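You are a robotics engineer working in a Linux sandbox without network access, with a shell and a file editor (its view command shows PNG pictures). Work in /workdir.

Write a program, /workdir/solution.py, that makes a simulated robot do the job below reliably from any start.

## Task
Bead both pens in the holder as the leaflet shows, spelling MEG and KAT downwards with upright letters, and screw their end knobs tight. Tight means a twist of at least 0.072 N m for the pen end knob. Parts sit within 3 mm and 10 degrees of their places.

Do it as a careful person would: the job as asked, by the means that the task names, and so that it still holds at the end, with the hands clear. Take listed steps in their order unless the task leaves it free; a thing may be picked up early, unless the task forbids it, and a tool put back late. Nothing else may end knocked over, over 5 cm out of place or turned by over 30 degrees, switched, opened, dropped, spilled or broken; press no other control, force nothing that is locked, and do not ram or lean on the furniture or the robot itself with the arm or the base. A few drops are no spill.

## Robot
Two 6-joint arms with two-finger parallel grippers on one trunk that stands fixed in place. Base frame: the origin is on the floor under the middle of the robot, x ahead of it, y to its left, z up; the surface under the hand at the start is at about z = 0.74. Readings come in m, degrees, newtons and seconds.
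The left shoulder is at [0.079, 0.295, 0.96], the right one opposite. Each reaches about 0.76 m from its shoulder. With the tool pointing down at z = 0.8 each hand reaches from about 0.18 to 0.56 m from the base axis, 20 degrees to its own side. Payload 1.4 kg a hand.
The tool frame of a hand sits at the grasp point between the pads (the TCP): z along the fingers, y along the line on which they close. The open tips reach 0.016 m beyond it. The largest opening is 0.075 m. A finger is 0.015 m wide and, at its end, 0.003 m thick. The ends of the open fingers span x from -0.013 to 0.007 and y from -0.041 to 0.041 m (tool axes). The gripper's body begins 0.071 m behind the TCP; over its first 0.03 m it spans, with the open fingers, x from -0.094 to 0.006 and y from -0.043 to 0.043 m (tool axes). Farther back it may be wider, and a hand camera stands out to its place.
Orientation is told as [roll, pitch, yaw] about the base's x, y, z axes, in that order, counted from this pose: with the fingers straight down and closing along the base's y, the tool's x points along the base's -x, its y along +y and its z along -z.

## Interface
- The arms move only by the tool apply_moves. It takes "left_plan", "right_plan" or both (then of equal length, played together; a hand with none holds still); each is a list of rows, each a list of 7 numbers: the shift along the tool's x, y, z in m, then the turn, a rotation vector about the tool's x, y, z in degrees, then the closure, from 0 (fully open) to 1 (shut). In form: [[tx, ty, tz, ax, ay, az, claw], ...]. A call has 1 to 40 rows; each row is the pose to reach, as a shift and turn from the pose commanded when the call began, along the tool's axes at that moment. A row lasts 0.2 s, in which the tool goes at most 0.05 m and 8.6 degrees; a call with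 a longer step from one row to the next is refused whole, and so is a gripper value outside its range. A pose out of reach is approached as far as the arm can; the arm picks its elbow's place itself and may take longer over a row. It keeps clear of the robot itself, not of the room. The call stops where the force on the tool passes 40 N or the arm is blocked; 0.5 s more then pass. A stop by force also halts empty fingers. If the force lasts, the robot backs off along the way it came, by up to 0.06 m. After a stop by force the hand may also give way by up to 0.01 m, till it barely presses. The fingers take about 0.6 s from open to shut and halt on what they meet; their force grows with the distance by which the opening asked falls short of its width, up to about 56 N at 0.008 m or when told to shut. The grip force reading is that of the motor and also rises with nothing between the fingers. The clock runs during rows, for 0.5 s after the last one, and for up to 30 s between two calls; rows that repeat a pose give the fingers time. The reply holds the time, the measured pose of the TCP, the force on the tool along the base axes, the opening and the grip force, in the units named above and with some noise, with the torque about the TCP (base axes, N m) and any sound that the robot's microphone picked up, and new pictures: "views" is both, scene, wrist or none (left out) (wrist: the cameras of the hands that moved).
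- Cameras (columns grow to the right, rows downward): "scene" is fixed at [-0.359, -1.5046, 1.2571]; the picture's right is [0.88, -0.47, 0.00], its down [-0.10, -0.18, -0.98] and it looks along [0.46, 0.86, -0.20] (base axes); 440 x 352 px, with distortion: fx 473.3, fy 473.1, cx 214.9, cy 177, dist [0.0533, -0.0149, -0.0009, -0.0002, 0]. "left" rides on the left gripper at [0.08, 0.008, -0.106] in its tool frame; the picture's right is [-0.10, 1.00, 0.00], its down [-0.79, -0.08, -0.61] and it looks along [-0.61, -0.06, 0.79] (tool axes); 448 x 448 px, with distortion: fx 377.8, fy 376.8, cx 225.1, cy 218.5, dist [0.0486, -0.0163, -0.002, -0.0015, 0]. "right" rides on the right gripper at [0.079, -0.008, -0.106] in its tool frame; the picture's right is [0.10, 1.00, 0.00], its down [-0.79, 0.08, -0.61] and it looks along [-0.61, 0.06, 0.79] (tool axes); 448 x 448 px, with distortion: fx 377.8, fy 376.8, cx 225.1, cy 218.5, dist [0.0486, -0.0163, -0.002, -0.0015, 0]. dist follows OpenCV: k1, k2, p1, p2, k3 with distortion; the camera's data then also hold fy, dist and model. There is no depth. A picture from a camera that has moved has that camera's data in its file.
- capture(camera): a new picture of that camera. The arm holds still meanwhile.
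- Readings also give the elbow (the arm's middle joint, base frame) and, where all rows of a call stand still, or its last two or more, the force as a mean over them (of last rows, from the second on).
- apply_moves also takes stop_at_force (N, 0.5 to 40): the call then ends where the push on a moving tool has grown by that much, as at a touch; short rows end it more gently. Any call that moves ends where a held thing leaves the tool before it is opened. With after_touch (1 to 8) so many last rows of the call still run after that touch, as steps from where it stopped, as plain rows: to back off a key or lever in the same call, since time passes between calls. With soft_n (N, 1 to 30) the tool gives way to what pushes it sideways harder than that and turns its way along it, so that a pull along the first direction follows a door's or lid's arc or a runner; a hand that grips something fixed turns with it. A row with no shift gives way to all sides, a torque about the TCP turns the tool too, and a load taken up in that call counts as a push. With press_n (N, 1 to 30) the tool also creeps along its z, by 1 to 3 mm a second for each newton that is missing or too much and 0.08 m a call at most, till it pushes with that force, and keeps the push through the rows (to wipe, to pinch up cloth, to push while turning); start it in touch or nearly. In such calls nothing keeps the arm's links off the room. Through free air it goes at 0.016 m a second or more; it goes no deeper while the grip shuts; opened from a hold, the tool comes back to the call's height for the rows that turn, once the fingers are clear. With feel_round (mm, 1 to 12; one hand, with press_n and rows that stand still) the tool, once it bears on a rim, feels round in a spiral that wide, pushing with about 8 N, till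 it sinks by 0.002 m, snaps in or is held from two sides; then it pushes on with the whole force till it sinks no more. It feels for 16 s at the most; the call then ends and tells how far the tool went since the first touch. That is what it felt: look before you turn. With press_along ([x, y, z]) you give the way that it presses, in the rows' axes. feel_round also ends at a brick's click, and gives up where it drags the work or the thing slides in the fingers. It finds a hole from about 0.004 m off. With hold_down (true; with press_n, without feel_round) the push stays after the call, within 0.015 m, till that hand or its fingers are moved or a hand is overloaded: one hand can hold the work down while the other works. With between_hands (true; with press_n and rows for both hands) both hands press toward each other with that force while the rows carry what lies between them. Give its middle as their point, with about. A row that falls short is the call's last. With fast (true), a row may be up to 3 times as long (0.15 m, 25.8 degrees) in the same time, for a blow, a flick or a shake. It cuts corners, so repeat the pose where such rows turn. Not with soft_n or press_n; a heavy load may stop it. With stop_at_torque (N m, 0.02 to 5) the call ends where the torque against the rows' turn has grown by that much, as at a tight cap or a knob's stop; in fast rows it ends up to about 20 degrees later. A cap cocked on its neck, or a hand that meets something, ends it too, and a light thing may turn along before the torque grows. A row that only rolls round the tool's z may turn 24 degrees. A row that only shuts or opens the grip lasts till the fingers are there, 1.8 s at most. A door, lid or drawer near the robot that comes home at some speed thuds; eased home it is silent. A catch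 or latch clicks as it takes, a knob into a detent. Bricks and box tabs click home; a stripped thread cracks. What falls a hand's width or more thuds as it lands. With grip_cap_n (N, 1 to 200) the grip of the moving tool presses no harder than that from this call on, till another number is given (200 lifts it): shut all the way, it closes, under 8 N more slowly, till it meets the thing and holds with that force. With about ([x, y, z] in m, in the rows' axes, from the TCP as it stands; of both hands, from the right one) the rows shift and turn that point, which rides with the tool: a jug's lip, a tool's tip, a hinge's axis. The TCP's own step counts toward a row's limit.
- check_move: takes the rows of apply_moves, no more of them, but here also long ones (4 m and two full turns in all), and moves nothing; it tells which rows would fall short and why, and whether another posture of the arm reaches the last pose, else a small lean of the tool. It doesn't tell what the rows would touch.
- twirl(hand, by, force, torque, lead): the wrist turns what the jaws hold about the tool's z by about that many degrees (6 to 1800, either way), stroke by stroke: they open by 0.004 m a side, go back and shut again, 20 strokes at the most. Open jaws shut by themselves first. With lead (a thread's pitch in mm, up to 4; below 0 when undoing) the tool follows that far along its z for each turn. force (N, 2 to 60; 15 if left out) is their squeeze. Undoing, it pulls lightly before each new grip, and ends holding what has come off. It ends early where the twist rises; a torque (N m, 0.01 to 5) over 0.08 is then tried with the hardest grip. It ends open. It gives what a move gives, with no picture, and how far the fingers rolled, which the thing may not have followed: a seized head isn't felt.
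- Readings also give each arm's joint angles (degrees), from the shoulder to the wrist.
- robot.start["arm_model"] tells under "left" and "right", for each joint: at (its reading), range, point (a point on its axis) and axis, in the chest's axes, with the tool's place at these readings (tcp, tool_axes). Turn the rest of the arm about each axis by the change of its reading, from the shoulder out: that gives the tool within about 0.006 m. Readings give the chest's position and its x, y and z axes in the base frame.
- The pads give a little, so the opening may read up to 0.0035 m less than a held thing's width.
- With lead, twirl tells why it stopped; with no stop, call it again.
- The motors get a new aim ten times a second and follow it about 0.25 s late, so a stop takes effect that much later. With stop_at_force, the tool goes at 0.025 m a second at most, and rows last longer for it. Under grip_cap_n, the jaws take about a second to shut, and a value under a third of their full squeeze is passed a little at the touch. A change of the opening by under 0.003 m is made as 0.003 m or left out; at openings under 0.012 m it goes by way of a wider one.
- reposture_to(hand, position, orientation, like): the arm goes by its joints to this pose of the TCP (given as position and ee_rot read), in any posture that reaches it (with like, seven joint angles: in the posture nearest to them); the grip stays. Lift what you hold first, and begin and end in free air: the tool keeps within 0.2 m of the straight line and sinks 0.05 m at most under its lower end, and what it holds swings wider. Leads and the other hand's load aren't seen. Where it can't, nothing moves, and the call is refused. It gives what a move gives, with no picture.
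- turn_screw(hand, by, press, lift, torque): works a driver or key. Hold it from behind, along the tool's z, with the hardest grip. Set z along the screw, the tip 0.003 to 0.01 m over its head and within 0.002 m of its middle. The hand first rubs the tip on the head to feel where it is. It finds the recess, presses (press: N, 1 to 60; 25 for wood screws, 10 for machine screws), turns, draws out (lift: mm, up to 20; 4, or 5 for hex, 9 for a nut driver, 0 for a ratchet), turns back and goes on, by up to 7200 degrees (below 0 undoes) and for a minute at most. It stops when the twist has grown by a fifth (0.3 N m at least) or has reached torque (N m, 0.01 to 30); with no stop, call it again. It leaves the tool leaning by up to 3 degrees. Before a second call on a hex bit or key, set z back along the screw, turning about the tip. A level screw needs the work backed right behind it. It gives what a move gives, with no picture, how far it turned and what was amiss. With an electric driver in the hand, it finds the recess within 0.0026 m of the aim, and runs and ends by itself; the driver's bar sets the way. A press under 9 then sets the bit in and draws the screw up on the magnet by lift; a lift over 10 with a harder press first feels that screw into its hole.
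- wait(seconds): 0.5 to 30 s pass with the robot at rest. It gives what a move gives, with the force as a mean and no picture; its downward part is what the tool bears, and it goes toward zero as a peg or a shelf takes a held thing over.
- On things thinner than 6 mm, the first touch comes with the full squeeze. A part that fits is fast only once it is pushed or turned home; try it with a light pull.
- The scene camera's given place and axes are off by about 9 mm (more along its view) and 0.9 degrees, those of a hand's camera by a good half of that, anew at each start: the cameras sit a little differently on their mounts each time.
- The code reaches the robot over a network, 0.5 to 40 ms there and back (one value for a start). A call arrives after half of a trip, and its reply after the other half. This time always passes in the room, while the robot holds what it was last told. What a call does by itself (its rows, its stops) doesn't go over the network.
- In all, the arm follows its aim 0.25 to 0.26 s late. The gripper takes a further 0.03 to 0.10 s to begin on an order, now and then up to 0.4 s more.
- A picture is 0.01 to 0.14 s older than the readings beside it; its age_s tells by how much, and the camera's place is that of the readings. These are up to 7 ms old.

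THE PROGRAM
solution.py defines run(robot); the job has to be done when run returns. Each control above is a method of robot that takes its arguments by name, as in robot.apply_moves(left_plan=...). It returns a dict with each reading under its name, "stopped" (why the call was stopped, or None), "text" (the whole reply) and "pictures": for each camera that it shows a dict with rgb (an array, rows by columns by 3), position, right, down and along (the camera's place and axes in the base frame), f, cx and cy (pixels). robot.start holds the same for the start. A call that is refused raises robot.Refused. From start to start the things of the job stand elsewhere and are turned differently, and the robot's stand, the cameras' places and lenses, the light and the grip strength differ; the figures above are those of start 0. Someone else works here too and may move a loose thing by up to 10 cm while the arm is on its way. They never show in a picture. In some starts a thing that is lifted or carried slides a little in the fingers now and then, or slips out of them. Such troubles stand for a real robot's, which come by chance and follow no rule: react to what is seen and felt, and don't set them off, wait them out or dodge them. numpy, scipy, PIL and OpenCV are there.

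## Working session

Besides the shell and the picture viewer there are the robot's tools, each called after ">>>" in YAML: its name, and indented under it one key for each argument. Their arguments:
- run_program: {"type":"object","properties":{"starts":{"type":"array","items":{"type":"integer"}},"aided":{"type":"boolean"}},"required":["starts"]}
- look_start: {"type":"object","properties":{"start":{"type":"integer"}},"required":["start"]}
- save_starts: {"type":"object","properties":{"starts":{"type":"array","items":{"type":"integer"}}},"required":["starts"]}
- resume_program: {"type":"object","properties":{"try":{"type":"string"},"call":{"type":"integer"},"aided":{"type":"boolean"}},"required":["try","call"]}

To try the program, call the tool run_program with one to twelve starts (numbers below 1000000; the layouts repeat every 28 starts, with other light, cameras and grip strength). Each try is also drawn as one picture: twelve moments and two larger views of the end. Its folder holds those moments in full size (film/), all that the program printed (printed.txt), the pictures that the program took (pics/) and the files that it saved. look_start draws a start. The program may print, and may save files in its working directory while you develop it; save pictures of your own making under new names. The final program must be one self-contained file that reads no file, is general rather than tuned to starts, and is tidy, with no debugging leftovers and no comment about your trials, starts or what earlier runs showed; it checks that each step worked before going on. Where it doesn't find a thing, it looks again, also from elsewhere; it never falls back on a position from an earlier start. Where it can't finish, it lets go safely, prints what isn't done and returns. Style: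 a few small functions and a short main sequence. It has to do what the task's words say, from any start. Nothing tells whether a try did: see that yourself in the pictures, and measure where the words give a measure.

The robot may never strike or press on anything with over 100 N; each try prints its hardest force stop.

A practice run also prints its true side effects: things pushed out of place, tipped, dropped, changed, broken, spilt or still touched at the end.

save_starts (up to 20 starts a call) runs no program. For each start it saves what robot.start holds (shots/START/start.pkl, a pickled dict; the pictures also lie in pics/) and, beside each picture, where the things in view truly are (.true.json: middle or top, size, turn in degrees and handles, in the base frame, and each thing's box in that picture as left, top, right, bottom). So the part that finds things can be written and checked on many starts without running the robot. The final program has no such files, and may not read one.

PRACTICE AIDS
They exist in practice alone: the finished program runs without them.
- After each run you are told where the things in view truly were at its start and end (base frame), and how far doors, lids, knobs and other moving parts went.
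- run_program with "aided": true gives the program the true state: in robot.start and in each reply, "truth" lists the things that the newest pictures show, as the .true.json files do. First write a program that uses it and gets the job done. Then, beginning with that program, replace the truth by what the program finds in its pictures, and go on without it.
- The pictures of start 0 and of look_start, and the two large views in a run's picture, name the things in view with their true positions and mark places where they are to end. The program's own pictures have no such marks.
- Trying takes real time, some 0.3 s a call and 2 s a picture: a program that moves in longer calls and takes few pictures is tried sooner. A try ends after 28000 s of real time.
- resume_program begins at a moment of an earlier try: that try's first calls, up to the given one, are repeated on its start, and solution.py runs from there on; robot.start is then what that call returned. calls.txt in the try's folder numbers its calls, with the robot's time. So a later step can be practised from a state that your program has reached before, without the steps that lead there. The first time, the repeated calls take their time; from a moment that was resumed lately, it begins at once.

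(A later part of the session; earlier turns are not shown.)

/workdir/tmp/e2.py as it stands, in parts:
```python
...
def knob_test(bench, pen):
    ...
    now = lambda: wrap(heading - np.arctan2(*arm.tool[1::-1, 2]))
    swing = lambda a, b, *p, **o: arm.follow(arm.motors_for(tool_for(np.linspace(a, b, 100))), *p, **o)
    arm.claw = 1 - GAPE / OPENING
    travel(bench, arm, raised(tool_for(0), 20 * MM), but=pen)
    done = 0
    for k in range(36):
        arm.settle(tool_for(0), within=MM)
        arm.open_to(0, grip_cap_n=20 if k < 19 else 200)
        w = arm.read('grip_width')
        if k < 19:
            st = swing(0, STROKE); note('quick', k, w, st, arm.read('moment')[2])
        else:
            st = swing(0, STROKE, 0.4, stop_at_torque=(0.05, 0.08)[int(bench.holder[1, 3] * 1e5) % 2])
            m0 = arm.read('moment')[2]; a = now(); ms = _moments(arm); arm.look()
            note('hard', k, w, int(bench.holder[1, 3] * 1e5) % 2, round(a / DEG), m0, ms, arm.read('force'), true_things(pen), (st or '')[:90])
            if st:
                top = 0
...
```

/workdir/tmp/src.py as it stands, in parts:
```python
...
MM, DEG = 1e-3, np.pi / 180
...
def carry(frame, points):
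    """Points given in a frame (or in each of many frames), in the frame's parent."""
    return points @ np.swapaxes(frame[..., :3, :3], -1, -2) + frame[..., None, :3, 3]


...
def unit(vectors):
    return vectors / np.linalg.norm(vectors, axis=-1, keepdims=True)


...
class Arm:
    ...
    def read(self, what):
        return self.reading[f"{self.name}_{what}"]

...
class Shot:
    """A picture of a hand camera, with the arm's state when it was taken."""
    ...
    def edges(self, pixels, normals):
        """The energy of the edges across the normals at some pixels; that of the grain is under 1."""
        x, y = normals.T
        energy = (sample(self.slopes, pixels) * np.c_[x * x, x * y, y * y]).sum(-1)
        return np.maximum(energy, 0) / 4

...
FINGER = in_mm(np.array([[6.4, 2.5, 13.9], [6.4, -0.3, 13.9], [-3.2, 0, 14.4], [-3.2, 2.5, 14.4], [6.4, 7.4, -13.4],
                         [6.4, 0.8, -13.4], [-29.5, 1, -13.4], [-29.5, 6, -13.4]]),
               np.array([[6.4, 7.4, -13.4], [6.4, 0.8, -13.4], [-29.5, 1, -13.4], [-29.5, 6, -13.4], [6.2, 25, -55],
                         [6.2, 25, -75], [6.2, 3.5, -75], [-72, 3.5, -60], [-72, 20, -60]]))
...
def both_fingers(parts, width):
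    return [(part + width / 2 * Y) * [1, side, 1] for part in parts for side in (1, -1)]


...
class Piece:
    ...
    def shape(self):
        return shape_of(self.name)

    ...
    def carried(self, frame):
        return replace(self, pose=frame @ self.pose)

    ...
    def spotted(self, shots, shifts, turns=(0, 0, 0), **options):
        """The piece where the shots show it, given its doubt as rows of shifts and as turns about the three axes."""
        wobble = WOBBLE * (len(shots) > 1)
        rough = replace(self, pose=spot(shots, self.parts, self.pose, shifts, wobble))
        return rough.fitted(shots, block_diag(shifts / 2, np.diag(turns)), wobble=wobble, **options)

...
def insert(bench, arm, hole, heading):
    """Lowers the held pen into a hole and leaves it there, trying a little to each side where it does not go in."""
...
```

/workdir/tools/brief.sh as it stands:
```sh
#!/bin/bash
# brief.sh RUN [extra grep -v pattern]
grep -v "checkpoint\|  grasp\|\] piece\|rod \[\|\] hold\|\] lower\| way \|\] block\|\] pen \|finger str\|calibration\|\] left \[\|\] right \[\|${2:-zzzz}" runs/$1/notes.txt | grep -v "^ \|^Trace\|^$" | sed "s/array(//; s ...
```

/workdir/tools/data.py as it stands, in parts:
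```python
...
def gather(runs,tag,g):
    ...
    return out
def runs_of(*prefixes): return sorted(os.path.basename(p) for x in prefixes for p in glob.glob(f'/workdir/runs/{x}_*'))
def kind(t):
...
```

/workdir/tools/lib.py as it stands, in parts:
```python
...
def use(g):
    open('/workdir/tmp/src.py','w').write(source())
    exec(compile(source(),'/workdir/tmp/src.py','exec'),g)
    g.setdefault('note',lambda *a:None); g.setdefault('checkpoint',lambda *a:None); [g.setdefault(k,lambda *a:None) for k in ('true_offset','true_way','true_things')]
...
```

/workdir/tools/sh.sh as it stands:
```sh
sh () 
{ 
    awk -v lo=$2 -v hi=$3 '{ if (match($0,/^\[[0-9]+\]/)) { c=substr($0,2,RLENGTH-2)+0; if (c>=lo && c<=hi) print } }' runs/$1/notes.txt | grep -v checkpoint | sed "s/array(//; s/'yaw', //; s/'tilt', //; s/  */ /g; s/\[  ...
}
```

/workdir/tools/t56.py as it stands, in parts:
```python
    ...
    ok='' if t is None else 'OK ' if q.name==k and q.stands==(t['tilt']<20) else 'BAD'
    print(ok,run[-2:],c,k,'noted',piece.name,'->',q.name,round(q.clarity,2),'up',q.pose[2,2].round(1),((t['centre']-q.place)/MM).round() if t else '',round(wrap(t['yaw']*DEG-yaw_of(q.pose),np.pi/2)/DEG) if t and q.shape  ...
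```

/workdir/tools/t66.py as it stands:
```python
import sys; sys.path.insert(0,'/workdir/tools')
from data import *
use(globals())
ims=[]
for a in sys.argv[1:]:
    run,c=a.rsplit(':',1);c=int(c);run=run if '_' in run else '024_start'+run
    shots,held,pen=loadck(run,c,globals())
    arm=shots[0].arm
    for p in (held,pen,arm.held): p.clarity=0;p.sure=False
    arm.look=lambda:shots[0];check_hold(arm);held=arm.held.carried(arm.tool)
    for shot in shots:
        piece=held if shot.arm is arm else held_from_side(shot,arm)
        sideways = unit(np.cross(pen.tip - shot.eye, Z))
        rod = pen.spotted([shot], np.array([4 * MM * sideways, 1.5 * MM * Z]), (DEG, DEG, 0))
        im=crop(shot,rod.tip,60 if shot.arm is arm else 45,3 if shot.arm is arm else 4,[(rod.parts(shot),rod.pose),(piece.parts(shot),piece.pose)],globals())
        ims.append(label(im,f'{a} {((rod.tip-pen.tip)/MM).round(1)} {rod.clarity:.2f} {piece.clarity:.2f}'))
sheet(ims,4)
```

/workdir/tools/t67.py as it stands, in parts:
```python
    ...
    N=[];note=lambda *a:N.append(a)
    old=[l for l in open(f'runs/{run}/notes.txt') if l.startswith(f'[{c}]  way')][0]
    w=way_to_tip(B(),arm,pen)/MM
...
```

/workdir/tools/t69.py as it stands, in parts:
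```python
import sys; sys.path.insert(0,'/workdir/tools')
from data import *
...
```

```bash
cd /workdir; dmesg 2>/dev/null | grep -i "oom\|killed" | tail -8; for s in 52 54 56 60; do ls runs/026_start$s/pics | wc -l; cat runs/026_start$s/printed.txt; done; for s in 47 59 61 66; do echo == $s; tools/brief.sh 026_start$s "views\|quick\|open \[" | awk '/STEP knob/{f=1} f' | sed 's/np.float64//g' | cut -c1-130; done | head -190
```

```text
66
66
66
66
== 47
[474] STEP knob
[481] examine knob -> knob [0.4516 -0.1445 0.7525] [0.4 -0.4 -0.2] up 1.0 0.58 true ([1., -3., 3.]), 90.0, -5, 0, 0)
[483] pick knob [-0.1 0.4 0.3] 0.47 0.58
[522] MISSED
[547] MISSED
[549] travel left [0.338 0.139 1.059] gap 7
[582] MISSED
[583] TROUBLE the knob piece does not go onto the pink pen
[585] set down knob [0.3118 -0.0964 0.747 ] 0.0 h/t/r/slant [15. 35. 0. 1.]
[585] travel right [0.308 -0.102 0.783] gap 5
[597] measure left [-5.5 2.3 0.7] 0.57 true ([6., -7., -1.]), -30.0, 0, 1, 1)
[597] tighten left 0.0 15 40
[706] hard 19 0.0024 1 88 0.11 [0.04, 0.08, 0.09, 0.06] [-2.2, 1.6, 0.3] [('pink', 0.746, -37.0, 0)] 
[717] hard 20 0.0024 1 88 0.09 [0.12, 0.1, 0.1, 0.1] [-2.1, 0.7, -0.7] [('pink', 0.747, -38.0, 0)] 
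[728] hard 21 0.0024 1 88 0.09 [0.08, 0.12, 0.08, 0.12] [-3.1, 1.6, 0.0] [('pink', 0.747, -37.0, 0)] 
[742] hard 22 0.0024 1 89 0.04 [0.05, 0.09, 0.06, 0.06] [-0.2, 1.1, 0.9] [('pink', 0.746, -37.0, 0)] 
[753] hard 23 0.0024 1 89 0.14 [0.12, 0.08, 0.06, 0.09] [-2.3, 0.8, 0.0] [('pink', 0.746, -38.0, 0)] 
[764] hard 24 0.0024 1 25 0.0 [0.04, 0.02, 0.03, 0.05] [-2.0, 1.2, -0.7] [('pink', 0.746, -38.0, 0)] stopped in row 11 (left hand)
[770] step 26.5 0.09 0.108 [1.9, -1.4, 2.4] [-38.0]
[776] step 29.0 0.15 0.103 [-1.1, 0.6, 1.5] [-38.0]
[782] step 30.7 0.16 0.09 [-2.4, 1.9, 1.0] [-37.0]
[788] step 33.3 0.11 0.098 [1.5, -0.6, 2.4] [-36.0]
[794] step 36.1 0.12 0.095 [-2.8, 1.4, 0.5] [-34.0]
[800] step 38.7 0.09 0.08 [1.8, -2.9, 2.3] [-32.0]
[806] step 41.3 0.07 0.065 [-1.0, 1.5, -0.6] [-31.0]
[812] back 30.1 [-0.08, -0.12, -0.08, -0.08] [-22.0]
[824] hard 25 0.0024 1 23 0.04 [0.03, 0.05, 0.03, 0.05] [-3.2, 1.6, -0.4] [('pink', 0.746, -38.0, 0)] stopped in row 11 (left hand
[830] step 24.8 0.08 0.088 [2.6, -2.4, 0.8] [-38.0]
[836] step 27.1 0.09 0.118 [1.4, -1.0, 1.1] [-38.0]
[842] step 29.4 0.16 0.115 [1.5, -1.2, 2.4] [-38.0]
[848] step 32.1 0.1 0.122 [1.2, -0.1, 0.5] [-37.0]
[854] step 34.0 0.05 0.108 [2.1, -0.3, 2.6] [-37.0]
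[860] step 37.1 0.12 0.088 [2.1, -1.4, 1.6] [-36.0]
[866] step 39.9 0.05 0.08 [1.3, 0.1, 2.0] [-35.0]
[872] step 42.5 0.1 0.048 [-2.0, 1.9, -0.1] [-32.0]
[878] step 44.6 0.1 0.065 [-0.6, 0.2, 0.5] [-34.0]
[884] step 47.2 0.06 0.082 [1.8, -1.4, 1.3] [-35.0]
[890] step 49.4 0.15 0.075 [0.9, 0.1, 2.1] [-36.0]
[896] step 51.5 0.08 0.085 [-1.1, 0.6, 0.9] [-36.0]
[902] step 54.0 0.09 0.088 [-4.1, 2.3, 1.0] [-37.0]
[908] step 56.5 0.18 0.088 [-1.2, 0.6, 1.4] [-37.0]
[914] back 45.8 [-0.02, -0.05, -0.07, -0.06] [-28.0]
[925] hard 26 0.0024 1 88 0.11 [0.08, 0.09, 0.1, 0.09] [-3.6, 1.3, -0.3] [('pink', 0.746, -38.0, 0)] 
[936] hard 27 0.0024 1 89 0.07 [0.08, 0.06, 0.07, 0.11] [-3.1, 2.0, -0.6] [('pink', 0.746, -37.0, 0)] 
[947] hard 28 0.0024 1 24 0.05 [0.05, 0.04, 0.01, 0.09] [-1.0, 0.1, -0.7] [('pink', 0.746, -38.0, 0)] stopped in row 11 (left hand
[953] step 26.4 0.13 0.105 [2.5, -3.1, 0.1] [-38.0]
[959] step 29.0 0.09 0.095 [3.5, -1.7, -0.8] [-37.0]
[965] step 31.0 0.11 0.073 [3.2, -1.5, -0.7] [-37.0]
[971] step 33.1 0.1 0.105 [3.0, -2.1, 0.1] [-37.0]
[977] step 35.3 0.11 0.102 [2.0, -1.2, -2.3] [-37.0]
[983] step 37.8 0.09 0.088 [2.7, -1.7, 0.3] [-37.0]
[989] step 40.5 0.06 0.075 [2.5, -0.5, -0.9] [-37.0]
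[995] back 29.2 [-0.04, -0.05, -0.07, -0.05] [-26.0]
[1006] hard 29 0.0024 1 88 0.1 [0.08, 0.1, 0.12, 0.09] [-3.0, 2.7, 1.6] [('pink', 0.746, -37.0, 0)] 
[1018] hard 30 0.0024 1 88 0.08 [0.08, 0.07, 0.13, 0.07] [-2.9, 0.9, -1.3] [('pink', 0.746, -37.0, 0)] 
[1029] hard 31 0.0024 1 89 0.09 [0.15, 0.14, 0.13, 0.12] [-2.4, 0.4, 0.6] [('pink', 0.746, -37.0, 0)] 
[1040] hard 32 0.0024 1 88 0.09 [0.15, 0.09, 0.08, 0.1] [-0.8, 0.9, 0.3] [('pink', 0.746, -37.0, 0)] 
[1052] hard 33 0.0024 1 89 0.1 [0.07, 0.09, 0.12, 0.13] [-3.1, 0.7, -0.1] [('pink', 0.746, -37.0, 0)] 
[1063] hard 34 0.0024 1 25 0.05 [0.04, 0.09, 0.03, 0.07] [-1.7, 0.7, -0.7] [('pink', 0.746, -38.0, 0)] stopped in row 11 (left han
[1069] step 26.2 0.11 0.112 [2.5, -2.6, 1.0] [-38.0]
[1075] step 28.8 0.14 0.118 [-0.9, 0.5, -0.2] [-38.0]
[1081] step 31.4 0.15 0.115 [2.6, -1.9, 0.0] [-37.0]
[1087] step 32.8 0.08 0.08 [0.7, -0.8, -0.4] [-37.0]
[1093] step 35.7 0.07 0.08 [3.0, -1.9, -0.5] [-37.0]
[1099] step 38.1 0.11 0.085 [-1.0, 1.9, -1.6] [-37.0]
[1105] step 40.7 0.06 0.075 [1.8, -0.1, 0.6] [-35.0]
[1111] step 43.4 0.06 0.062 [1.8, -0.5, 0.2] [-33.0]
[1117] step 45.9 0.09 0.068 [0.1, 0.2, -1.3] [-35.0]
[1123] step 47.9 0.08 0.075 [-3.6, 0.8, -1.6] [-36.0]
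[1129] step 50.3 0.11 0.092 [-3.3, 2.0, -1.0] [-36.0]
[1135] step 52.3 0.12 0.08 [-0.2, -0.6, 0.4] [-36.0]
[1141] step 54.5 0.13 0.098 [-2.6, 1.4, -1.0] [-36.0]
[1147] step 56.9 0.12 0.115 [-2.9, 2.3, -0.4] [-37.0]
[1153] back 46.8 [-0.05, -0.02, -0.02, -0.04] [-27.0]
[1164] hard 35 0.0024 1 89 0.11 [0.09, 0.1, 0.04, 0.09] [-2.7, 0.5, -2.3] [('pink', 0.747, -38.0, 0)] 
== 59
[362] STEP knob
[369] examine knob -> knob [0.4417 0.0349 0.7479] [-0.5 -0.3 0.1] up 1.0 0.54 true ([-11., -2., 0.]), 180.0, 6, 0, 0)
[371] pick knob [0.3 0.2 0.3] 0.63 0.54
[405] measure left [-1.5 1. -0.3] 0.6 true ([-8., -3., -0.]), -149.0, 0, 0, 0)
[405] tighten left 0.0 26 40
[517] hard 19 0.0128 1 89 0.02 [0.03, 0.0, 0.03, 0.03] [-3.7, -0.4, 0.3] [('pink', 0.747, -156.0, 0), ('pen', 0.896, -73.0, 0)] 
[528] hard 20 0.0128 1 89 0.02 [0.03, 0.03, 0.03, 0.01] [-3.5, -0.5, 0.1] [('pink', 0.748, -156.0, 0), ('pen', 0.896, -158.0, 0)] 
[539] hard 21 0.0128 1 89 0.06 [0.03, 0.04, 0.02, 0.05] [-2.0, -0.6, -1.8] [('pink', 0.749, -156.0, 0), ('pen', 0.897, 118.0, 0)] 
[550] hard 22 0.0128 1 89 0.01 [0.06, 0.06, 0.03, -0.01] [-3.8, 0.0, -0.6] [('pink', 0.746, -156.0, 0), ('pen', 0.894, 36.0, 0)] 
[562] hard 23 0.0124 1 89 0.04 [0.04, 0.02, 0.0, 0.05] [-2.6, 0.6, 0.1] [('pink', 0.748, -156.0, 0), ('pen', 0.895, -48.0, 0)] 
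[573] hard 24 0.0124 1 89 0.07 [0.03, 0.04, 0.09, 0.05] [-4.1, -0.2, -0.5] [('pink', 0.746, -157.0, 0), ('pen', 0.894, -134.0, 1)]
[584] hard 25 0.0124 1 89 0.19 [0.25, 0.19, 0.24, 0.23] [1.7, -0.5, 1.8] [('pink', 0.746, -170.0, 0), ('pen', 0.894, -170.0, 0)] 
[595] hard 26 0.0128 1 88 0.23 [0.18, 0.22, 0.2, 0.21] [-3.4, -0.8, -0.5] [('pink', 0.746, -171.0, 0), ('pen', 0.894, -171.0, 0)] 
[607] hard 27 0.0128 1 49 0.07 [0.12, 0.14, 0.1, 0.08] [0.6, 0.1, 0.5] [('pink', 0.746, -168.0, 0), ('pen', 0.894, -168.0, 0)] sto
[613] step 50.5 0.27 0.23 [2.2, -1.1, -0.3] [-169.0, -169.0]
[619] step 53.0 0.25 0.232 [3.1, -2.3, 1.3] [-171.0, -171.0]
[625] step 55.0 0.26 0.232 [-1.7, 0.4, 0.2] [-173.0, -173.0]
[631] step 57.8 0.27 0.192 [1.0, -0.3, 0.6] [-176.0, -175.0]
[637] step 60.2 0.21 0.138 [-2.6, -0.4, 1.7] [-178.0, -178.0]
[643] step 62.5 0.14 0.078 [-2.7, 0.8, 0.2] [179.0, 180.0]
[649] step 65.0 0.08 -0.003 [-3.1, -0.1, 0.6] [174.0, 175.0]
[655] step 67.3 -0.03 -0.008 [-2.2, 0.1, 0.6] [163.0, 171.0]
[661] step 70.0 0.03 0.0 [-1.8, 0.3, 0.8] [160.0, 168.0]
[667] step 72.1 0.03 0.032 [-1.8, 0.4, 0.6] [158.0, 166.0]
[673] step 74.8 0.06 0.018 [-2.9, 0.4, 0.5] [155.0, 163.0]
[679] step 77.0 0.02 0.038 [-1.0, 0.6, 2.6] [153.0, 161.0]
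[685] step 80.0 0.04 0.045 [-3.4, 0.7, 3.5] [150.0, 158.0]
[691] step 82.3 0.07 0.05 [-2.5, -0.1, 1.0] [147.0, 155.0]
[697] back 71.4 [-0.11, -0.09, -0.09, -0.09] [158.0, 167.0]
[708] hard 28 0.0128 1 14 -0.01 [0.0, 0.05, 0.02, 0.02] [-1.7, 0.7, 0.9] [('pink', 0.746, 142.0, 1), ('pen', 0.894, 146.0, 1)] sto
[714] step 16.4 0.13 0.11 [2.8, -1.8, 0.2] [141.0, 144.0]
[720] step 18.6 0.19 0.122 [4.0, -3.4, -0.7] [140.0, 142.0]
[726] step 20.8 0.15 0.132 [1.8, -0.4, -0.6] [139.0, 140.0]
[732] step 23.7 0.21 0.148 [3.5, -1.2, 0.7] [138.0, 138.0]
[738] step 26.2 0.16 0.162 [3.0, -2.7, -0.2] [138.0, 138.0]
[744] step 28.6 0.12 0.125 [3.6, -0.2, 0.7] [140.0, 140.0]
[750] step 31.1 0.12 0.13 [4.7, -1.8, -1.0] [140.0, 140.0]
[756] step 33.2 0.16 0.148 [0.7, -1.0, 0.3] [140.0, 140.0]
[762] step 35.8 0.14 0.132 [1.5, -1.1, 0.7] [139.0, 139.0]
[768] step 38.2 0.17 0.17 [4.4, -1.4, -0.1] [138.0, 138.0]
[774] step 40.5 0.2 0.178 [-1.1, 0.3, -0.4] [137.0, 137.0]
[780] step 42.8 0.2 0.205 [2.6, -1.5, 0.0] [135.0, 136.0]
[786] step 45.6 0.21 0.212 [0.5, -2.0, 0.0] [134.0, 135.0]
[792] step 48.3 0.27 0.225 [-1.2, -0.5, -0.6] [133.0, 133.0]
[798] back 37.7 [-0.07, 0.0, -0.02, -0.05] [143.0, 144.0]
== 61
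[298] STEP knob
[305] examine knob -> knob [0.4216 -0.1036 0.7587] [2. 0. -0.5] up 1.0 0.66 true ([-1., 1., -3.]), 95.0, -7, 0, 0)
[307] pick knob [0.6 0.6 -0.2] 0.6 0.66
[348] measure left [0.9 -0.8 0.5] 0.57 true ([-1., 1., -1.]), -89.0, 0, 1, 1)
[348] tighten left 0.0 20 40
[465] hard 19 0.0125 0 90 0.03 [0.02, 0.05, 0.03, 0.04] [-2.7, 1.2, 0.1] [('pink', 0.747, -95.0, 0), ('pen', 0.895, -146.0, 1)] 
[476] hard 20 0.0125 0 90 0.1 [0.0, 0.03, 0.03, 0.06] [-3.5, -0.4, -0.3] [('pink', 0.747, -92.0, 1), ('pen', 0.895, 131.0, 2)] 
[488] hard 21 0.0122 0 90 0.06 [0.07, 0.04, 0.07, 0.03] [-3.5, 1.0, -0.3] [('pink', 0.747, -95.0, 1), ('pen', 0.896, 43.0, 1)] 
[500] hard 22 0.0125 0 89 -0.01 [0.06, 0.03, 0.04, 0.06] [-3.8, 1.0, 1.0] [('pink', 0.746, -93.0, 1), ('pen', 0.894, -42.0, 1)] 
[511] hard 23 0.0125 0 89 0.03 [0.04, 0.0, 0.03, 0.01] [-4.4, 1.3, 0.5] [('pink', 0.747, -96.0, 0), ('pen', 0.895, -132.0, 0)] 
[523] hard 24 0.0125 0 33 -0.04 [0.03, -0.03, -0.03, -0.01] [-0.2, 0.4, -0.4] [('pink', 0.746, -93.0, 0), ('pen', 0.894, -162.0, 0
[529] step 34.4 0.05 0.06 [-1.7, 2.4, 0.0] [-95.0, -163.0]
[535] step 36.9 0.07 0.058 [-1.9, 1.1, 0.4] [-95.0, -166.0]
[541] step 38.9 0.07 0.062 [1.6, -1.8, 1.1] [-94.0, -168.0]
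[547] step 41.1 0.06 0.058 [-2.3, 0.5, -0.7] [-95.0, -170.0]
[553] step 43.5 0.09 0.048 [2.9, -1.5, 0.7] [-95.0, -172.0]
[559] step 46.2 0.06 0.045 [-2.1, 0.7, -0.9] [-95.0, -175.0]
[565] step 48.9 0.09 0.078 [-2.4, 1.2, 0.2] [-95.0, -178.0]
[571] back 37.4 [-0.03, -0.04, -0.07, -0.07] [-85.0, -166.0]
[582] hard 25 0.0125 0 88 0.16 [0.16, 0.2, 0.19, 0.16] [-1.5, -0.2, 1.1] [('pink', 0.746, -117.0, 0), ('pen', 0.894, 114.0, 0)] 
[593] hard 26 0.0129 0 89 -0.03 [0.01, -0.04, -0.01, 0.01] [-3.5, 1.6, -0.4] [('pink', 0.747, 162.0, 0), ('pen', 0.895, 43.0, 0)] 
[604] hard 27 0.0125 0 6 0.0 [0.04, 0.01, 0.01, 0.03] [-2.7, 1.8, -0.6] [('pink', 0.746, 142.0, 0), ('pen', 0.894, 21.0, 0)] stopp
[610] step 7.3 0.12 0.122 [2.9, -2.1, -0.4] [141.0, 20.0]
[616] step 9.1 0.13 0.115 [2.2, -2.0, 1.1] [140.0, 18.0]
[622] step 11.6 0.14 0.13 [2.0, -1.8, -0.3] [140.0, 16.0]
[628] step 14.0 0.14 0.145 [2.1, -2.0, 1.1] [140.0, 14.0]
[634] step 16.5 0.19 0.135 [1.7, -1.8, 0.1] [139.0, 11.0]
[640] step 18.5 0.15 0.165 [2.4, -0.5, -0.1] [139.0, 9.0]
[646] step 21.4 0.21 0.198 [-2.4, 1.8, 1.5] [137.0, 8.0]
[652] step 23.5 0.21 0.202 [2.3, -1.5, -0.8] [136.0, 6.0]
[658] step 25.9 0.25 0.212 [1.7, -1.2, 0.1] [134.0, 5.0]
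[664] step 28.3 0.22 0.238 [1.4, -0.8, -0.3] [134.0, 4.0]
[670] step 30.9 0.22 0.235 [2.5, -1.6, -0.2] [133.0, 3.0]
[676] step 33.2 0.21 0.228 [2.1, -1.4, -0.2] [132.0, 3.0]
[682] step 36.0 0.28 0.208 [1.7, -0.8, -0.5] [132.0, 3.0]
[688] step 38.5 0.25 0.212 [1.7, -1.7, -0.2] [132.0, 3.0]
[694] back 27.6 [0.01, -0.03, -0.02, 0.01] [142.0, 13.0]
[706] hard 28 0.0129 0 89 0.03 [0.02, 0.06, 0.05, 0.09] [-2.6, 0.7, 1.6] [('pink', 0.746, 93.0, 0), ('pen', 0.894, -36.0, 0)] 
[718] hard 29 0.0125 0 9 0.0 [-0.02, -0.01, 0.0, 0.06] [-2.5, 1.0, -0.7] [('pink', 0.746, 84.0, 1), ('pen', 0.894, -45.0, 1)] stop
[724] step 10.0 0.13 0.08 [1.4, -1.7, -0.2] [82.0, -47.0]
[730] step 12.1 0.15 0.138 [2.0, -1.8, -0.1] [80.0, -49.0]
[736] step 14.1 0.18 0.178 [1.8, -2.1, 0.9] [79.0, -51.0]
[742] step 16.5 0.22 0.222 [1.2, -2.2, 1.0] [77.0, -53.0]
[748] step 18.6 0.27 0.26 [1.4, -1.2, -0.8] [74.0, -55.0]
[754] step 21.2 0.28 0.265 [1.9, -1.0, 1.5] [72.0, -57.0]
[760] step 23.1 0.3 0.268 [-0.1, -0.4, 0.4] [70.0, -59.0]
[766] step 25.4 0.28 0.258 [0.7, -1.1, 1.1] [68.0, -61.0]
[772] step 28.2 0.31 0.225 [1.1, -1.8, 2.0] [66.0, -64.0]
[778] step 30.8 0.26 0.185 [-5.6, 2.3, -1.0] [63.0, -66.0]
[784] step 33.4 0.19 0.1 [-1.5, 0.6, 1.6] [60.0, -69.0]
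[790] step 36.0 0.14 0.025 [-0.1, 0.6, 0.9] [57.0, -72.0]
[796] step 38.5 0.08 -0.01 [-1.1, 0.3, 2.1] [46.0, -74.0]
[802] step 41.0 0.04 0.0 [-0.3, 0.4, 0.3] [40.0, -77.0]
[808] back 29.7 [-0.05, -0.02, -0.04, -0.04] [36.0, -66.0]
== 66
[339] STEP knob
[345] examine knob -> knob [0.6423 -0.0052 0.7489] [-0.1 -0.6 -0.1] up 1.0 0.65 true ([3., 1., -1.]), 44.0, -5, 0, 0)
[347] pick knob [0.1 -0.3 0.2] 0.51 0.65
[386] measure left [-0.8 1.3 -2.3] 0.54 true ([1., 1., 2.]), -151.0, 0, 0, 1)
[386] tighten left 0.0 27 40
[494] hard 19 0.0128 0 89 0.05 [0.05, 0.06, 0.05, 0.03] [1.7, -0.8, 0.6] [('pink', 0.748, -156.0, 0), ('pen', 0.897, 118.0, 0)] 
[505] hard 20 0.0128 0 89 0.04 [0.03, 0.05, 0.05, 0.03] [-3.4, 0.5, 0.0] [('pink', 0.747, -156.0, 0), ('pen', 0.895, 36.0, 0)] 
[516] hard 21 0.0126 0 89 0.06 [0.01, 0.07, 0.06, 0.05] [-4.1, 0.8, 0.4] [('pink', 0.747, -156.0, 0), ('pen', 0.895, -48.0, 0)] 
[527] hard 22 0.0122 0 89 0.04 [0.06, 0.02, 0.04, 0.04] [-4.3, -0.2, -1.0] [('pink', 0.746, -156.0, 0), ('pen', 0.895, -133.0, 0)]
[538] hard 23 0.0126 0 89 0.06 [0.02, 0.04, 0.05, 0.01] [-4.4, 0.5, -1.7] [('pink', 0.749, -156.0, 0), ('pen', 0.897, 140.0, 0)] 
[549] hard 24 0.0126 0 89 0.05 [0.1, 0.07, 0.06, 0.08] [-2.5, -0.1, 0.3] [('pink', 0.746, -157.0, 0), ('pen', 0.894, 56.0, 0)] 
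[560] hard 25 0.0128 0 89 0.0 [0.0, 0.06, 0.03, 0.06] [-5.1, 0.7, 0.7] [('pink', 0.748, 144.0, 0), ('pen', 0.895, -26.0, 0)] 
```

```bash
cd /workdir; source tools/sh.sh; sh 026_start47 481 583 | grep -v views | cut -c1-150; echo; sh 026_start39 64 360 | grep -v "\] piece\|views" | sed 's/np.float64//g'| cut -c1-170
```

```text
[481] examine knob -> knob [0.4516 -0.1445 0.7525] [0.4 -0.4 -0.2] up 1.0 0.58 true ([1., -3., 3.]), 90.0, -5, 0, 0)
[481] grasp right knob 0.1 h/t/r/twist/lean [25. 40. 0. 0. 40.]
[483] pick knob [-0.1 0.4 0.3] 0.47 0.58
[489] hold knob [1.6 0. 10.1] moved [-0.8 0. -0.4 -0. 0. -0. ] 0.29 0.0122 true ([1., -3., 1.]), 91.0, -5, 1, 0)
[492] hold knob [1.5 0. 10.1] moved [-0.1 -0. 0. 0. -0.3 -0. ] 0.41 0.0122 true ([5., -7., 3.]), 67.0, -30, 2, 0)
[493] right rod [2. 1.9 0.8] 0.47 piece [0. 0. 0.] 0.41
[493] left rod [-2.1 -3. 2. ] 0.48 piece [-1.3 -1. -3.7] 0.12
[493] way [-2.2 4. -5.7] misfit 0 true ([-1., 4., -15.]), 67.0, 2, 1)
[499] hold knob [1.4 0.1 10.2] moved [-0.1 0.1 0.1 -0. -0.6 0. ] 0.43 0.0122 true ([5., -6., 3.]), 67.0, -30, 2, 0)
[500] right rod [-0.3 0. -1.6] 0.44 piece [0. 0. 0.] 0.43
[500] left rod [-2.1 -3.1 2. ] 0.4 piece [-0.9 -0.7 -0.4] 0.28
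[500] way [1. -1. -6.9] misfit 0 true ([2., 0., -13.]), 67.0, 2, 1)
[504] hold knob [1.3 0.1 10.3] moved [-0.1 0.1 0.1 0. -0.3 0. ] 0.43 0.0122 true ([3., -5., 3.]), 67.0, -30, 2, 0)
[505] right rod [-4. -1. -2.5] 0.57 piece [0. 0. 0.] 0.43
[505] left rod [-1.8 -3. 2.1] 0.46 piece [3.4 2.6 0.5] 0.02
[505] way [-5.9 -0.8 -4.5] misfit 0 true ([2., 0., -10.]), 67.0, 2, 1)
[510] hold knob [1.2 0.2 10.5] moved [-0.1 0. 0.2 0. -0.4 -0. ] 0.45 0.0122 true ([5., -7., 4.]), 67.0, -30, 2, 1)
[511] right rod [-2.9 0.9 -3.9] 0.52 piece [0. 0. 0.] 0.45
[511] left rod [-1.6 -2.9 2.2] 0.45 piece [-0.9 -0.7 0. ] 0.23
[511] way [5.2 2.4 -4.1] misfit 0 true ([6., 3., -11.]), 67.0, 2, 1)
[513] hold knob [1.1 0.2 10.6] moved [-0.1 0.1 0.2 -0. -0.2 -0. ] 0.46 0.0122 true ([3., -5., 4.]), 67.0, -30, 2, 1)
[514] right rod [-0.8 -1. -2. ] 0.42 piece [0. 0. 0.] 0.46
[514] left rod [-1.4 -3.1 2.2] 0.42 piece [-0.9 -0.7 0.7] 0.25
[514] way [0.8 -2. -6.4] misfit 0 true ([2., -1., -12.]), 67.0, 2, 1)
[520] lower [-0.8 -1. -1.2] [5.2, 3.6, 1.8] False
[521] hold knob [0.8 0.2 10.8] moved [-0.2 0. 0.2 0. 1.6 0. ] 0.3 0.0122 true ([4., -6., 4.]), 67.0, -30, 3, 2)
[522] right rod [-2. -0.1 -2.8] 0.5 piece [0. 0. 0.] 0.3
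[522] left rod [-1. -3. 0.9] 0.34 piece [5.7 4.3 -0.3] -0.03
[522] way [-9.4 1.3 6.7] misfit 0 true ([1., 3., 1.]), 67.0, 3, 1)
[522] MISSED
[526] hold knob [0.9 0.3 11. ] moved [0. 0. 0.2 -0. -1. 0. ] 0.43 0.0122 true ([4., -7., 4.]), 67.0, -30, 1, 1)
[527] right rod [0.4 1.1 -1.5] 0.44 piece [0. 0. 0.] 0.43
[527] left rod [-1.7 -0.1 2.3] 0.61 piece [8. 2.3 1.5] 0.02
[527] way [-9.2 0.6 -8.3] misfit 0 true ([0., 2., -14.]), 67.0, 1, 1)
[535] hold knob [0.8 0.3 11.1] moved [-0.1 0. 0.1 0. -0.6 -0. ] 0.47 0.0122 true ([3., -7., 4.]), 67.0, -30, 1, 1)
[536] right rod [-2.8 0.2 -3. ] 0.49 piece [0. 0. 0.] 0.47
[536] left rod [-2. 0.3 2.3] 0.58 piece [7.2 1.8 0.3] 0.16
[536] way [0.8 -0.8 -3.8] misfit 0 true ([10., 1., -10.]), 67.0, 1, 1)
[543] hold knob [0.7 0.3 11.3] moved [-0.1 0. 0.1 -0. -0.5 -0. ] 0.46 0.0122 true ([3., -6., 4.]), 67.0, -30, 2, 1)
[544] right rod [-1.9 -0.1 -2.8] 0.51 piece [0. 0. 0.] 0.46
[544] left rod [-2.1 -0.1 2.3] 0.58 piece [6.5 1.7 -0.6] 0.08
[544] way [0.1 -0.1 -3.5] misfit 0 true ([9., 1., -10.]), 67.0, 2, 1)
[545] lower [-0.1 -0.7 2.8] [-1.2, -1.1, 1.0] False
[546] hold knob [0.6 0.4 11.4] moved [-0.1 0. 0.1 0. -0.3 0. ] 0.44 0.0122 true ([2., -5., 5.]), 68.0, -30, 3, 0)
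[547] right rod [-0.5 -1.1 -3.6] 0.51 piece [0. 0. 0.] 0.44
[547] left rod [-1.7 -0.3 2.3] 0.56 piece [1.4 0.4 5.6] 0.26
[547] way [5.8 -0.4 -5.1] misfit 0 true ([9., 0., -5.]), 68.0, 3, 1)
[547] MISSED
[549] travel left [0.338 0.139 1.059] gap 7
[551] hold knob [0.5 0.4 11.5] moved [-0.1 0. 0.1 -0. -0.9 -0. ] 0.45 0.0122 true ([2., -6., 4.]), 67.0, -30, 3, 1)
[552] right rod [-0.3 -0.6 3.2] 0.38 piece [0. 0. 0.] 0.45
[552] left rod [-0.5 -1.5 1.3] 0.44 piece [0.9 1.4 -1.5] 0.16
[552] way [-5.9 -0.4 -6.6] misfit 0 true ([-1., 1., -15.]), 67.0, 3, 1)
[562] hold knob [0.5 0.4 11.6] moved [-0.1 0. 0.1 -0. -0.2 -0. ] 0.44 0.0122 true ([2., -6., 4.]), 67.0, -30, 4, 0)
[563] right rod [-5. -0.8 -1.9] 0.45 piece [0. 0. 0.] 0.44
[563] left rod [-1.1 -1.2 2. ] 0.49 piece [0.5 0.8 -1.5] 0.15
[563] way [1.1 0.5 -4.5] misfit 0 true ([5., 2., -13.]), 67.0, 4, 1)
[573] hold knob [0.4 0.4 11.7] moved [-0.1 0. 0.1 -0. -0.4 -0. ] 0.47 0.0122 true ([2., -5., 4.]), 68.0, -30, 4, 0)
[574] right rod [-5.2 -1.3 -1.6] 0.47 piece [0. 0. 0.] 0.47
[574] left rod [-1. -1.1 1.6] 0.51 piece [0.1 0.2 -1.8] 0.06
[574] way [2.1 -0.2 -6. ] misfit 0 true ([4., 1., -13.]), 68.0, 4, 1)
[577] hold knob [0.3 0.5 11.9] moved [-0.1 0. 0.1 -0. -0.1 -0. ] 0.45 0.0122 true ([2., -5., 4.]), 68.0, -30, 4, 0)
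[578] right rod [-0.2 -1.1 -2.6] 0.46 piece [0. 0. 0.] 0.45
[578] left rod [-1.5 -0.8 1.9] 0.49 piece [0.2 0.3 -1.2] 0.05
[578] way [-0.1 -0.2 -5.1] misfit 0 true ([2., 1., -12.]), 68.0, 4, 1)
[579] lower [-0.2 -0. 0.1] [-3.1, -2.5, -1.7] True
[580] lower [-0.1 -0. 0.2] [-1.0, -0.3, -1.2] False
[581] hold knob [0.1 0.5 12. ] moved [-0.1 0. 0.1 -0. 0.1 -0. ] 0.37 0.0122 true ([1., -5., 4.]), 68.0, -30, 5, 0)
[582] right rod [-0.8 -1. -2.5] 0.5 piece [0. 0. 0.] 0.37
[582] left rod [-1.1 -1. 0.7] 0.43 piece [1.2 1.9 -3.4] 0.22
[582] way [-3.7 -0.1 6.5] misfit 0 true ([3., 1., -2.]), 68.0, 5, 1)
[582] MISSED
[583] TROUBLE the knob piece does not go onto the pink pen

[64] finger strength 0.83
[64] finger strength 0.83
[64] calibration 1694 2941 0.155 play 0.63
[64] left [-0.1922 -0.4419 0.1311 1.9032 -0.0926 3.0157] [-0. 0.023 0.0035 0.0156 0.0158 0.0002] [78.182 7.1561 -110.4599]
[64] right [0.2147 -0.228 0.2052 0.5511 -1.3917 0.1634] [-0. 0.0235 0.0024 0.0125 0.0155 0.0001] [83.2561 -9.946 -109.0236]
[64] block [0.05 0.15 0.046] [0.5513 0.1471 0.7887] [0.0, (0.87), (0.66), (0.29)]
[64] block [0.06 0.13 0.04] [0.5302 0.3418 0.7819] [0.0, (0.76), (0.48), (0.19)]
[64] block [0.152 0.152 0.006] [0.5588 -0.059 0.7482] [0.0, (0.83), (0.32), (0.03)]
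[64] pen teal [0.4956 0.3463 0.7457] [0.011 0.0377 0.9992] 0.52
[64] pen pink [0.5651 0.3367 0.7445] [0.0064 0.0092 0.9999] 0.49
[64] read [('orange', 4, (0.0), -2), ('orange', 4, (0.0), -3), ('yellow', 20, (0.0), -3)]
[64] STEP teal
[64] grasp left teal 26.5 h/t/r/twist/lean [73. 40. -15. 13. 40.]
[64] grasp right teal inf h/t/r/twist/lean [143. -40. 0. 30. -40.]
[70] examine pen teal [-0.3 0.9 -0.9] 0.66 true ([3., 2., 1.]), -97.0, 113, 2, 2)
[70] grasp left teal 34.6 h/t/r/twist/lean [83. 45. -15. 22. 44.]
[72] pick teal [-0.2 -0.4 -2.1] 0.68 0.66
[78] hold teal [-0. 0.1 8.9] moved [-2.3 0.1 -1.3 -0. -0.5 0. ] 0.38 0.0101 true ([5., 9., -1.]), -77.0, 131, 11, 11)
[78] travel left [0.545 0.107 0.866] gap -8
[80] hold teal [-1.6 0.1 11.2] moved [0. -0. 0.7 -0. 2.2 -0. ] 0.4 0.0101 true ([8., 4., 1.]), -149.0, 60, 3, 2)
[84] lower [-1.9 0.3 0.1] [-0.7, 0.0, 2.7] False
[86] travel left [0.545 0.15 0.903] gap 5
[90] stands teal [-1.2 0.1 -1. ] 0.58 true ([5., 3., -1.]), -150.0, 0, 1, 0)
[90] STEP pink
[91] grasp left pink inf h/t/r/twist/lean [143. -40. 0. 30. -40.]
[91] grasp right pink inf h/t/r/twist/lean [143. -40. 0. 30. -40.]
[153] block [0.06 0.13 0.04] [0.7702 0.1366 0.8051] [0.0, (0.5), (0.05), (0.05)]
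[153] TROUBLE the holder, the rack or the peg board was not found
[157] stands pink [1.4 -0.4 -0.8] -0.03 true ([11., 152., -1.]), -105.0, 0, 5, 0)
[158] grasp left pink inf h/t/r/twist/lean [143. -40. 0. 30. -40.]
[158] grasp right pink inf h/t/r/twist/lean [143. -40. 0. 30. -40.]
[220] block [0.06 0.13 0.04] [0.7627 0.1291 0.8088] [0.0, (0.5), (0.07), (0.08)]
[220] TROUBLE the holder, the rack or the peg board was not found
[224] stands pink [2.8 -1. -4.7] -0.04 true ([11., 152., -1.]), -105.0, 0, 5, 0)
[225] grasp left pink inf h/t/r/twist/lean [143. -40. 0. 30. -40.]
[225] grasp right pink inf h/t/r/twist/lean [143. -40. 0. 30. -40.]
[287] block [0.06 0.13 0.04] [0.7681 0.1339 0.8073] [0.0, (0.51), (0.2), (0.03)]
[287] TROUBLE the holder, the rack or the peg board was not found
[291] stands pink [1.4 -0.6 -0.6] -0.04 true ([11., 152., -1.]), -105.0, 0, 5, 0)
[292] grasp left pink inf h/t/r/twist/lean [143. -40. 0. 30. -40.]
[292] grasp right pink inf h/t/r/twist/lean [143. -40. 0. 30. -40.]
[354] block [0.06 0.13 0.04] [0.771 0.1364 0.8049] [0.0, (0.5), (0.05), (0.05)]
[354] TROUBLE the holder, the rack or the peg board was not found
[354] Traceback (most recent call last):
```

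```bash
cd /workdir; python3 tools/t66.py 026_start47:493 026_start47:505 026_start47:514 026_start47:536 026_start47:544 026_start47:578
```

```text
(no output)
```

View /workdir/tmp/a.png

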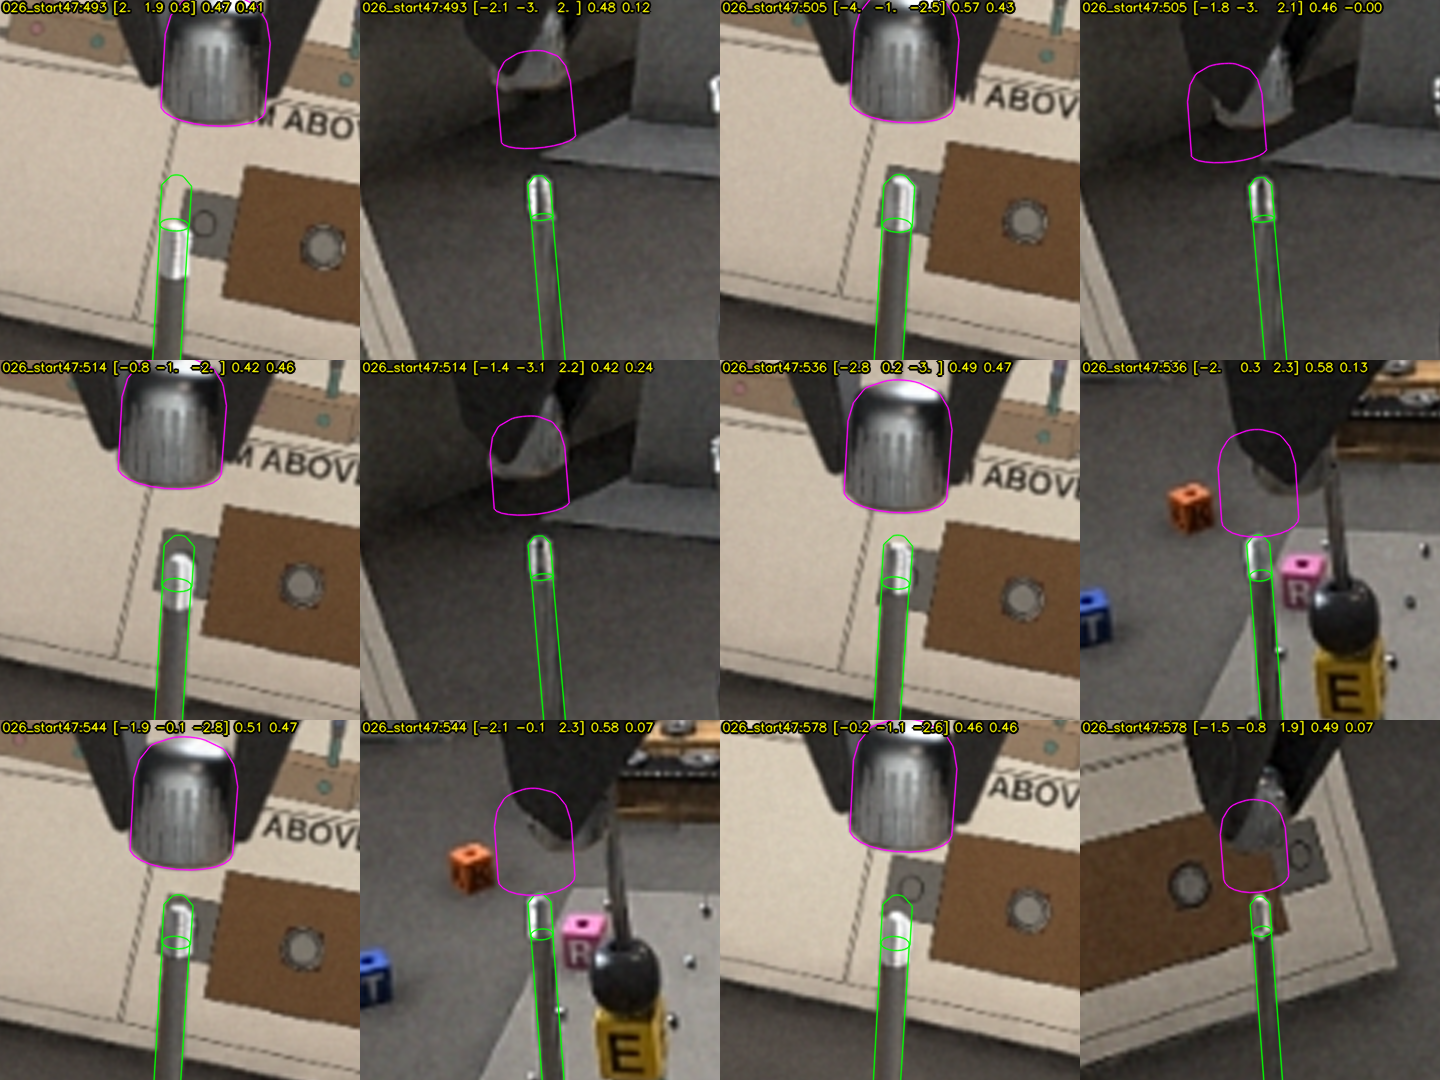

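```bash
cd /workdir; cat > tools/t70.py <<'E'
import sys,re; sys.path.insert(0,'/workdir/tools')
from data import *
use(globals())
def fix(*ps):
    for p in ps: p.clarity=getattr(p,'clarity',0);p.sure=False
D=[]
for run,c,(shots,held,pen),T in gather(runs_of('024','026'),'sighted',globals()):
    fix(held,pen);own,side=shots;arm=own.arm;fix(arm.held)
    old=[l for l in open(f'runs/{run}/notes.txt') if l.startswith(f'[{c}]  way')][0]
    try: t=np.array(old.split('array([')[1].split(']')[0].split(','),float)
    except Exception: continue
    if abs(t).max()>30 or t[2]>-1 or (run[-2:]=='36' and (340<c<470 or 800<c<870)): continue
    D.append((run,c,shots,held,pen,t))
A0=Shot.agreement
def spot2(shots,parts,guess,doubt,wobble,a,b):
    Shot.agreement=lambda s,p,n: a*A0(s,p,n)+b*np.log1p(s.edges(p,n))
    try: return spot0(shots,parts,guess,doubt,wobble)
    finally: Shot.agreement=A0
spot0=spot
for a,b in ((1,0),(1,.15),(.5,.3),(0,.5)):
    spot=lambda s,p,g,d,w: spot2(s,p,g,d,w,a,b)
    E=[]
    for run,c,shots,held,pen,t in D:
        own,side=shots;arm=own.arm;e=[]
        for shot in shots:
            sw=unit(np.cross(pen.tip-shot.eye,Z))
            rod=pen.spotted([shot],np.array([4*MM*sw,3*MM*Z]),(DEG,DEG,0))
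            if shot is own: e.append((rod.tip-held.mouth)[2]/MM-t[2])
        fingers=both_fingers(FINGER,arm.read('grip_width'));body=[carry(arm.held.pose,arm.held.shape[0])]
        for parts in (fingers,fingers+body,fingers[:2],fingers[:2]+body):
            tool=spot([side],parts,arm.tool,np.array([3.5*sw,3.5*Z])*MM,0)
            e.append((rod.tip-arm.held.carried(tool).mouth)[2]/MM-t[2])
        E.append(e)
    E=np.array(E);E-=np.median(E,0);print(a,b,len(E),'gross',(abs(E)>2.5).sum(0),'mad',np.median(abs(E),0))
    print([(D[k][0][-2:],D[k][1],E[k].round().tolist()) for k in np.where((abs(E[:,1:])>2.5).any(1))[0]][:8])
E
python3 tools/t70.py
```

```text
Traceback (most recent call last):
  File "/workdir/tools/t70.py", line 7, in <module>
    for run,c,(shots,held,pen),T in gather(runs_of('024','026'),'sighted',globals()):
                                    ~~~~~~^^^^^^^^^^^^^^^^^^^^^^^^^^^^^^^^^^^^^^^^^^
  File "/workdir/tools/data.py", line 7, in gather
    log=rawlog(run);base=log[0][1].get('base',0)
  File "/workdir/tools/data.py", line 3, in rawlog
    def rawlog(run): return pickle.load(open(f'/workdir/runs/{run}/log.pkl','rb'))
                                        ~~~~^^^^^^^^^^^^^^^^^^^^^^^^^^^^^^^^^^^^^
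FileNotFoundError: [Errno 2] No such file or directory: '/workdir/runs/026_start52/log.pkl'
```

```bash
cd /workdir; sed -i "s#for p in glob.glob(f'/workdir/runs/{x}_\*'))#for p in glob.glob(f'/workdir/runs/{x}_*') if os.path.exists(p+'/log.pkl'))#" tools/data.py; python3 tools/t70.py
```

```text
1 0 141 gross [24 16  9 17 11] mad [1.4036 1.0819 0.795  1.0897 0.7577]
[('28', 293, [2.0, 3.0, 1.0, 2.0, 1.0]), ('28', 359, [2.0, 3.0, 3.0, 2.0, 2.0]), ('28', 510, [2.0, 3.0, 2.0, 3.0, 2.0]), ('28', 522, [3.0, 3.0, 2.0, 1.0, 1.0]), ('35', 194, [5.0, 3.0, 3.0, 3.0, 3.0]), ('36', 216, [2.0, 2.0, 3.0, 2.0, 3.0]), ('36', 226, [2.0, 3.0, 3.0, 3.0, 3.0]), ('36', 890, [1.0, -3.0, -2.0, -3.0, -2.0])]
1 0.15 141 gross [22 14  7 19 17] mad [1.4136 1.0955 0.9495 1.0795 0.8258]
[('28', 359, [2.0, 2.0, 2.0, 2.0, 3.0]), ('28', 506, [3.0, 3.0, 2.0, 2.0, 1.0]), ('28', 510, [2.0, 3.0, 2.0, 2.0, 1.0]), ('35', 194, [5.0, 2.0, 2.0, 3.0, 3.0]), ('36', 216, [0.0, 3.0, 2.0, 2.0, 3.0]), ('36', 226, [2.0, 3.0, 3.0, 3.0, 3.0]), ('36', 768, [-1.0, -2.0, -2.0, -2.0, -3.0]), ('36', 890, [1.0, -3.0, -3.0, -3.0, -3.0])]
0.5 0.3 141 gross [23 16  8 17 15] mad [1.4204 1.0735 0.9649 0.956  0.8267]
[('28', 506, [4.0, 4.0, 2.0, 2.0, 2.0]), ('28', 510, [2.0, 3.0, 1.0, 2.0, 2.0]), ('36', 216, [0.0, 3.0, 2.0, 3.0, 2.0]), ('36', 226, [2.0, 3.0, 3.0, 3.0, 3.0]), ('36', 768, [-1.0, -2.0, -2.0, -2.0, -3.0]), ('36', 890, [1.0, -3.0, -3.0, -3.0, -3.0]), ('36', 899, [1.0, -3.0, -3.0, -3.0, -2.0]), ('47', 203, [2.0, 3.0, 2.0, 3.0, 2.0])]
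0 0.5 141 gross [24 25 20 25 22] mad [1.436  1.0022 1.0828 1.1235 1.0804]
[('28', 506, [4.0, 4.0, 4.0, 2.0, 1.0]), ('28', 510, [2.0, 3.0, 2.0, 2.0, 1.0]), ('29', 221, [-3.0, -3.0, -2.0, -3.0, -2.0]), ('29', 260, [1.0, -1.0, -1.0, -1.0, 5.0]), ('29', 264, [-1.0, -0.0, -0.0, 0.0, 4.0]), ('29', 272, [2.0, -1.0, -1.0, -1.0, 4.0]), ('29', 276, [4.0, 0.0, -0.0, 0.0, 5.0]), ('36', 216, [-0.0, 3.0, 2.0, 3.0, 2.0])]
```

```bash
cd /workdir; python3 - <<'E'
s=open('tools/t70.py').read()
s=s.replace("((1,0),(1,.15),(.5,.3),(0,.5))","((1,0),(1,.15))").replace("(abs(E)>2.5)","(abs(E)>3.5)").replace("abs(E[:,1:])>2.5","abs(E[:,1:])>3.5").replace("[:8]","[:20]")
open('tools/t70.py','w').write(s)
E
python3 tools/t70.py
```

```text
1 0 141 gross [ 7  5  2 11  4] mad [1.4036 1.0819 0.795  1.0897 0.7577]
[('47', 203, [4.0, -4.0, -4.0, -8.0, -4.0]), ('47', 224, [3.0, -7.0, -2.0, -7.0, -3.0]), ('47', 264, [1.0, -3.0, -3.0, -7.0, -3.0]), ('47', 268, [3.0, -5.0, -3.0, -6.0, -3.0]), ('47', 280, [3.0, -3.0, -1.0, -4.0, -5.0]), ('47', 333, [1.0, -8.0, 0.0, -9.0, -8.0]), ('47', 385, [0.0, -6.0, -6.0, -7.0, -8.0]), ('57', 175, [0.0, 0.0, 0.0, -4.0, 0.0]), ('57', 181, [0.0, 1.0, 1.0, -4.0, 0.0]), ('57', 189, [1.0, 1.0, 1.0, -4.0, 0.0]), ('57', 192, [-0.0, 1.0, 1.0, -4.0, -1.0])]
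1 0.15 141 gross [ 6  3  4 10  4] mad [1.4136 1.0955 0.9495 1.0795 0.8258]
[('47', 203, [2.0, 3.0, -4.0, 3.0, -4.0]), ('47', 224, [3.0, 3.0, 2.0, -7.0, -3.0]), ('47', 264, [1.0, -3.0, -2.0, -6.0, -3.0]), ('47', 268, [3.0, -5.0, -4.0, -6.0, -3.0]), ('47', 280, [3.0, -3.0, -1.0, -5.0, -5.0]), ('47', 333, [1.0, 2.0, 1.0, -9.0, 1.0]), ('47', 385, [0.0, -6.0, -6.0, -5.0, -8.0]), ('57', 175, [0.0, 1.0, 1.0, -4.0, 0.0]), ('57', 181, [0.0, 10.0, 9.0, 4.0, 12.0]), ('57', 189, [1.0, 2.0, 1.0, -4.0, 3.0]), ('57', 192, [-0.0, 1.0, 1.0, -4.0, 3.0])]
```

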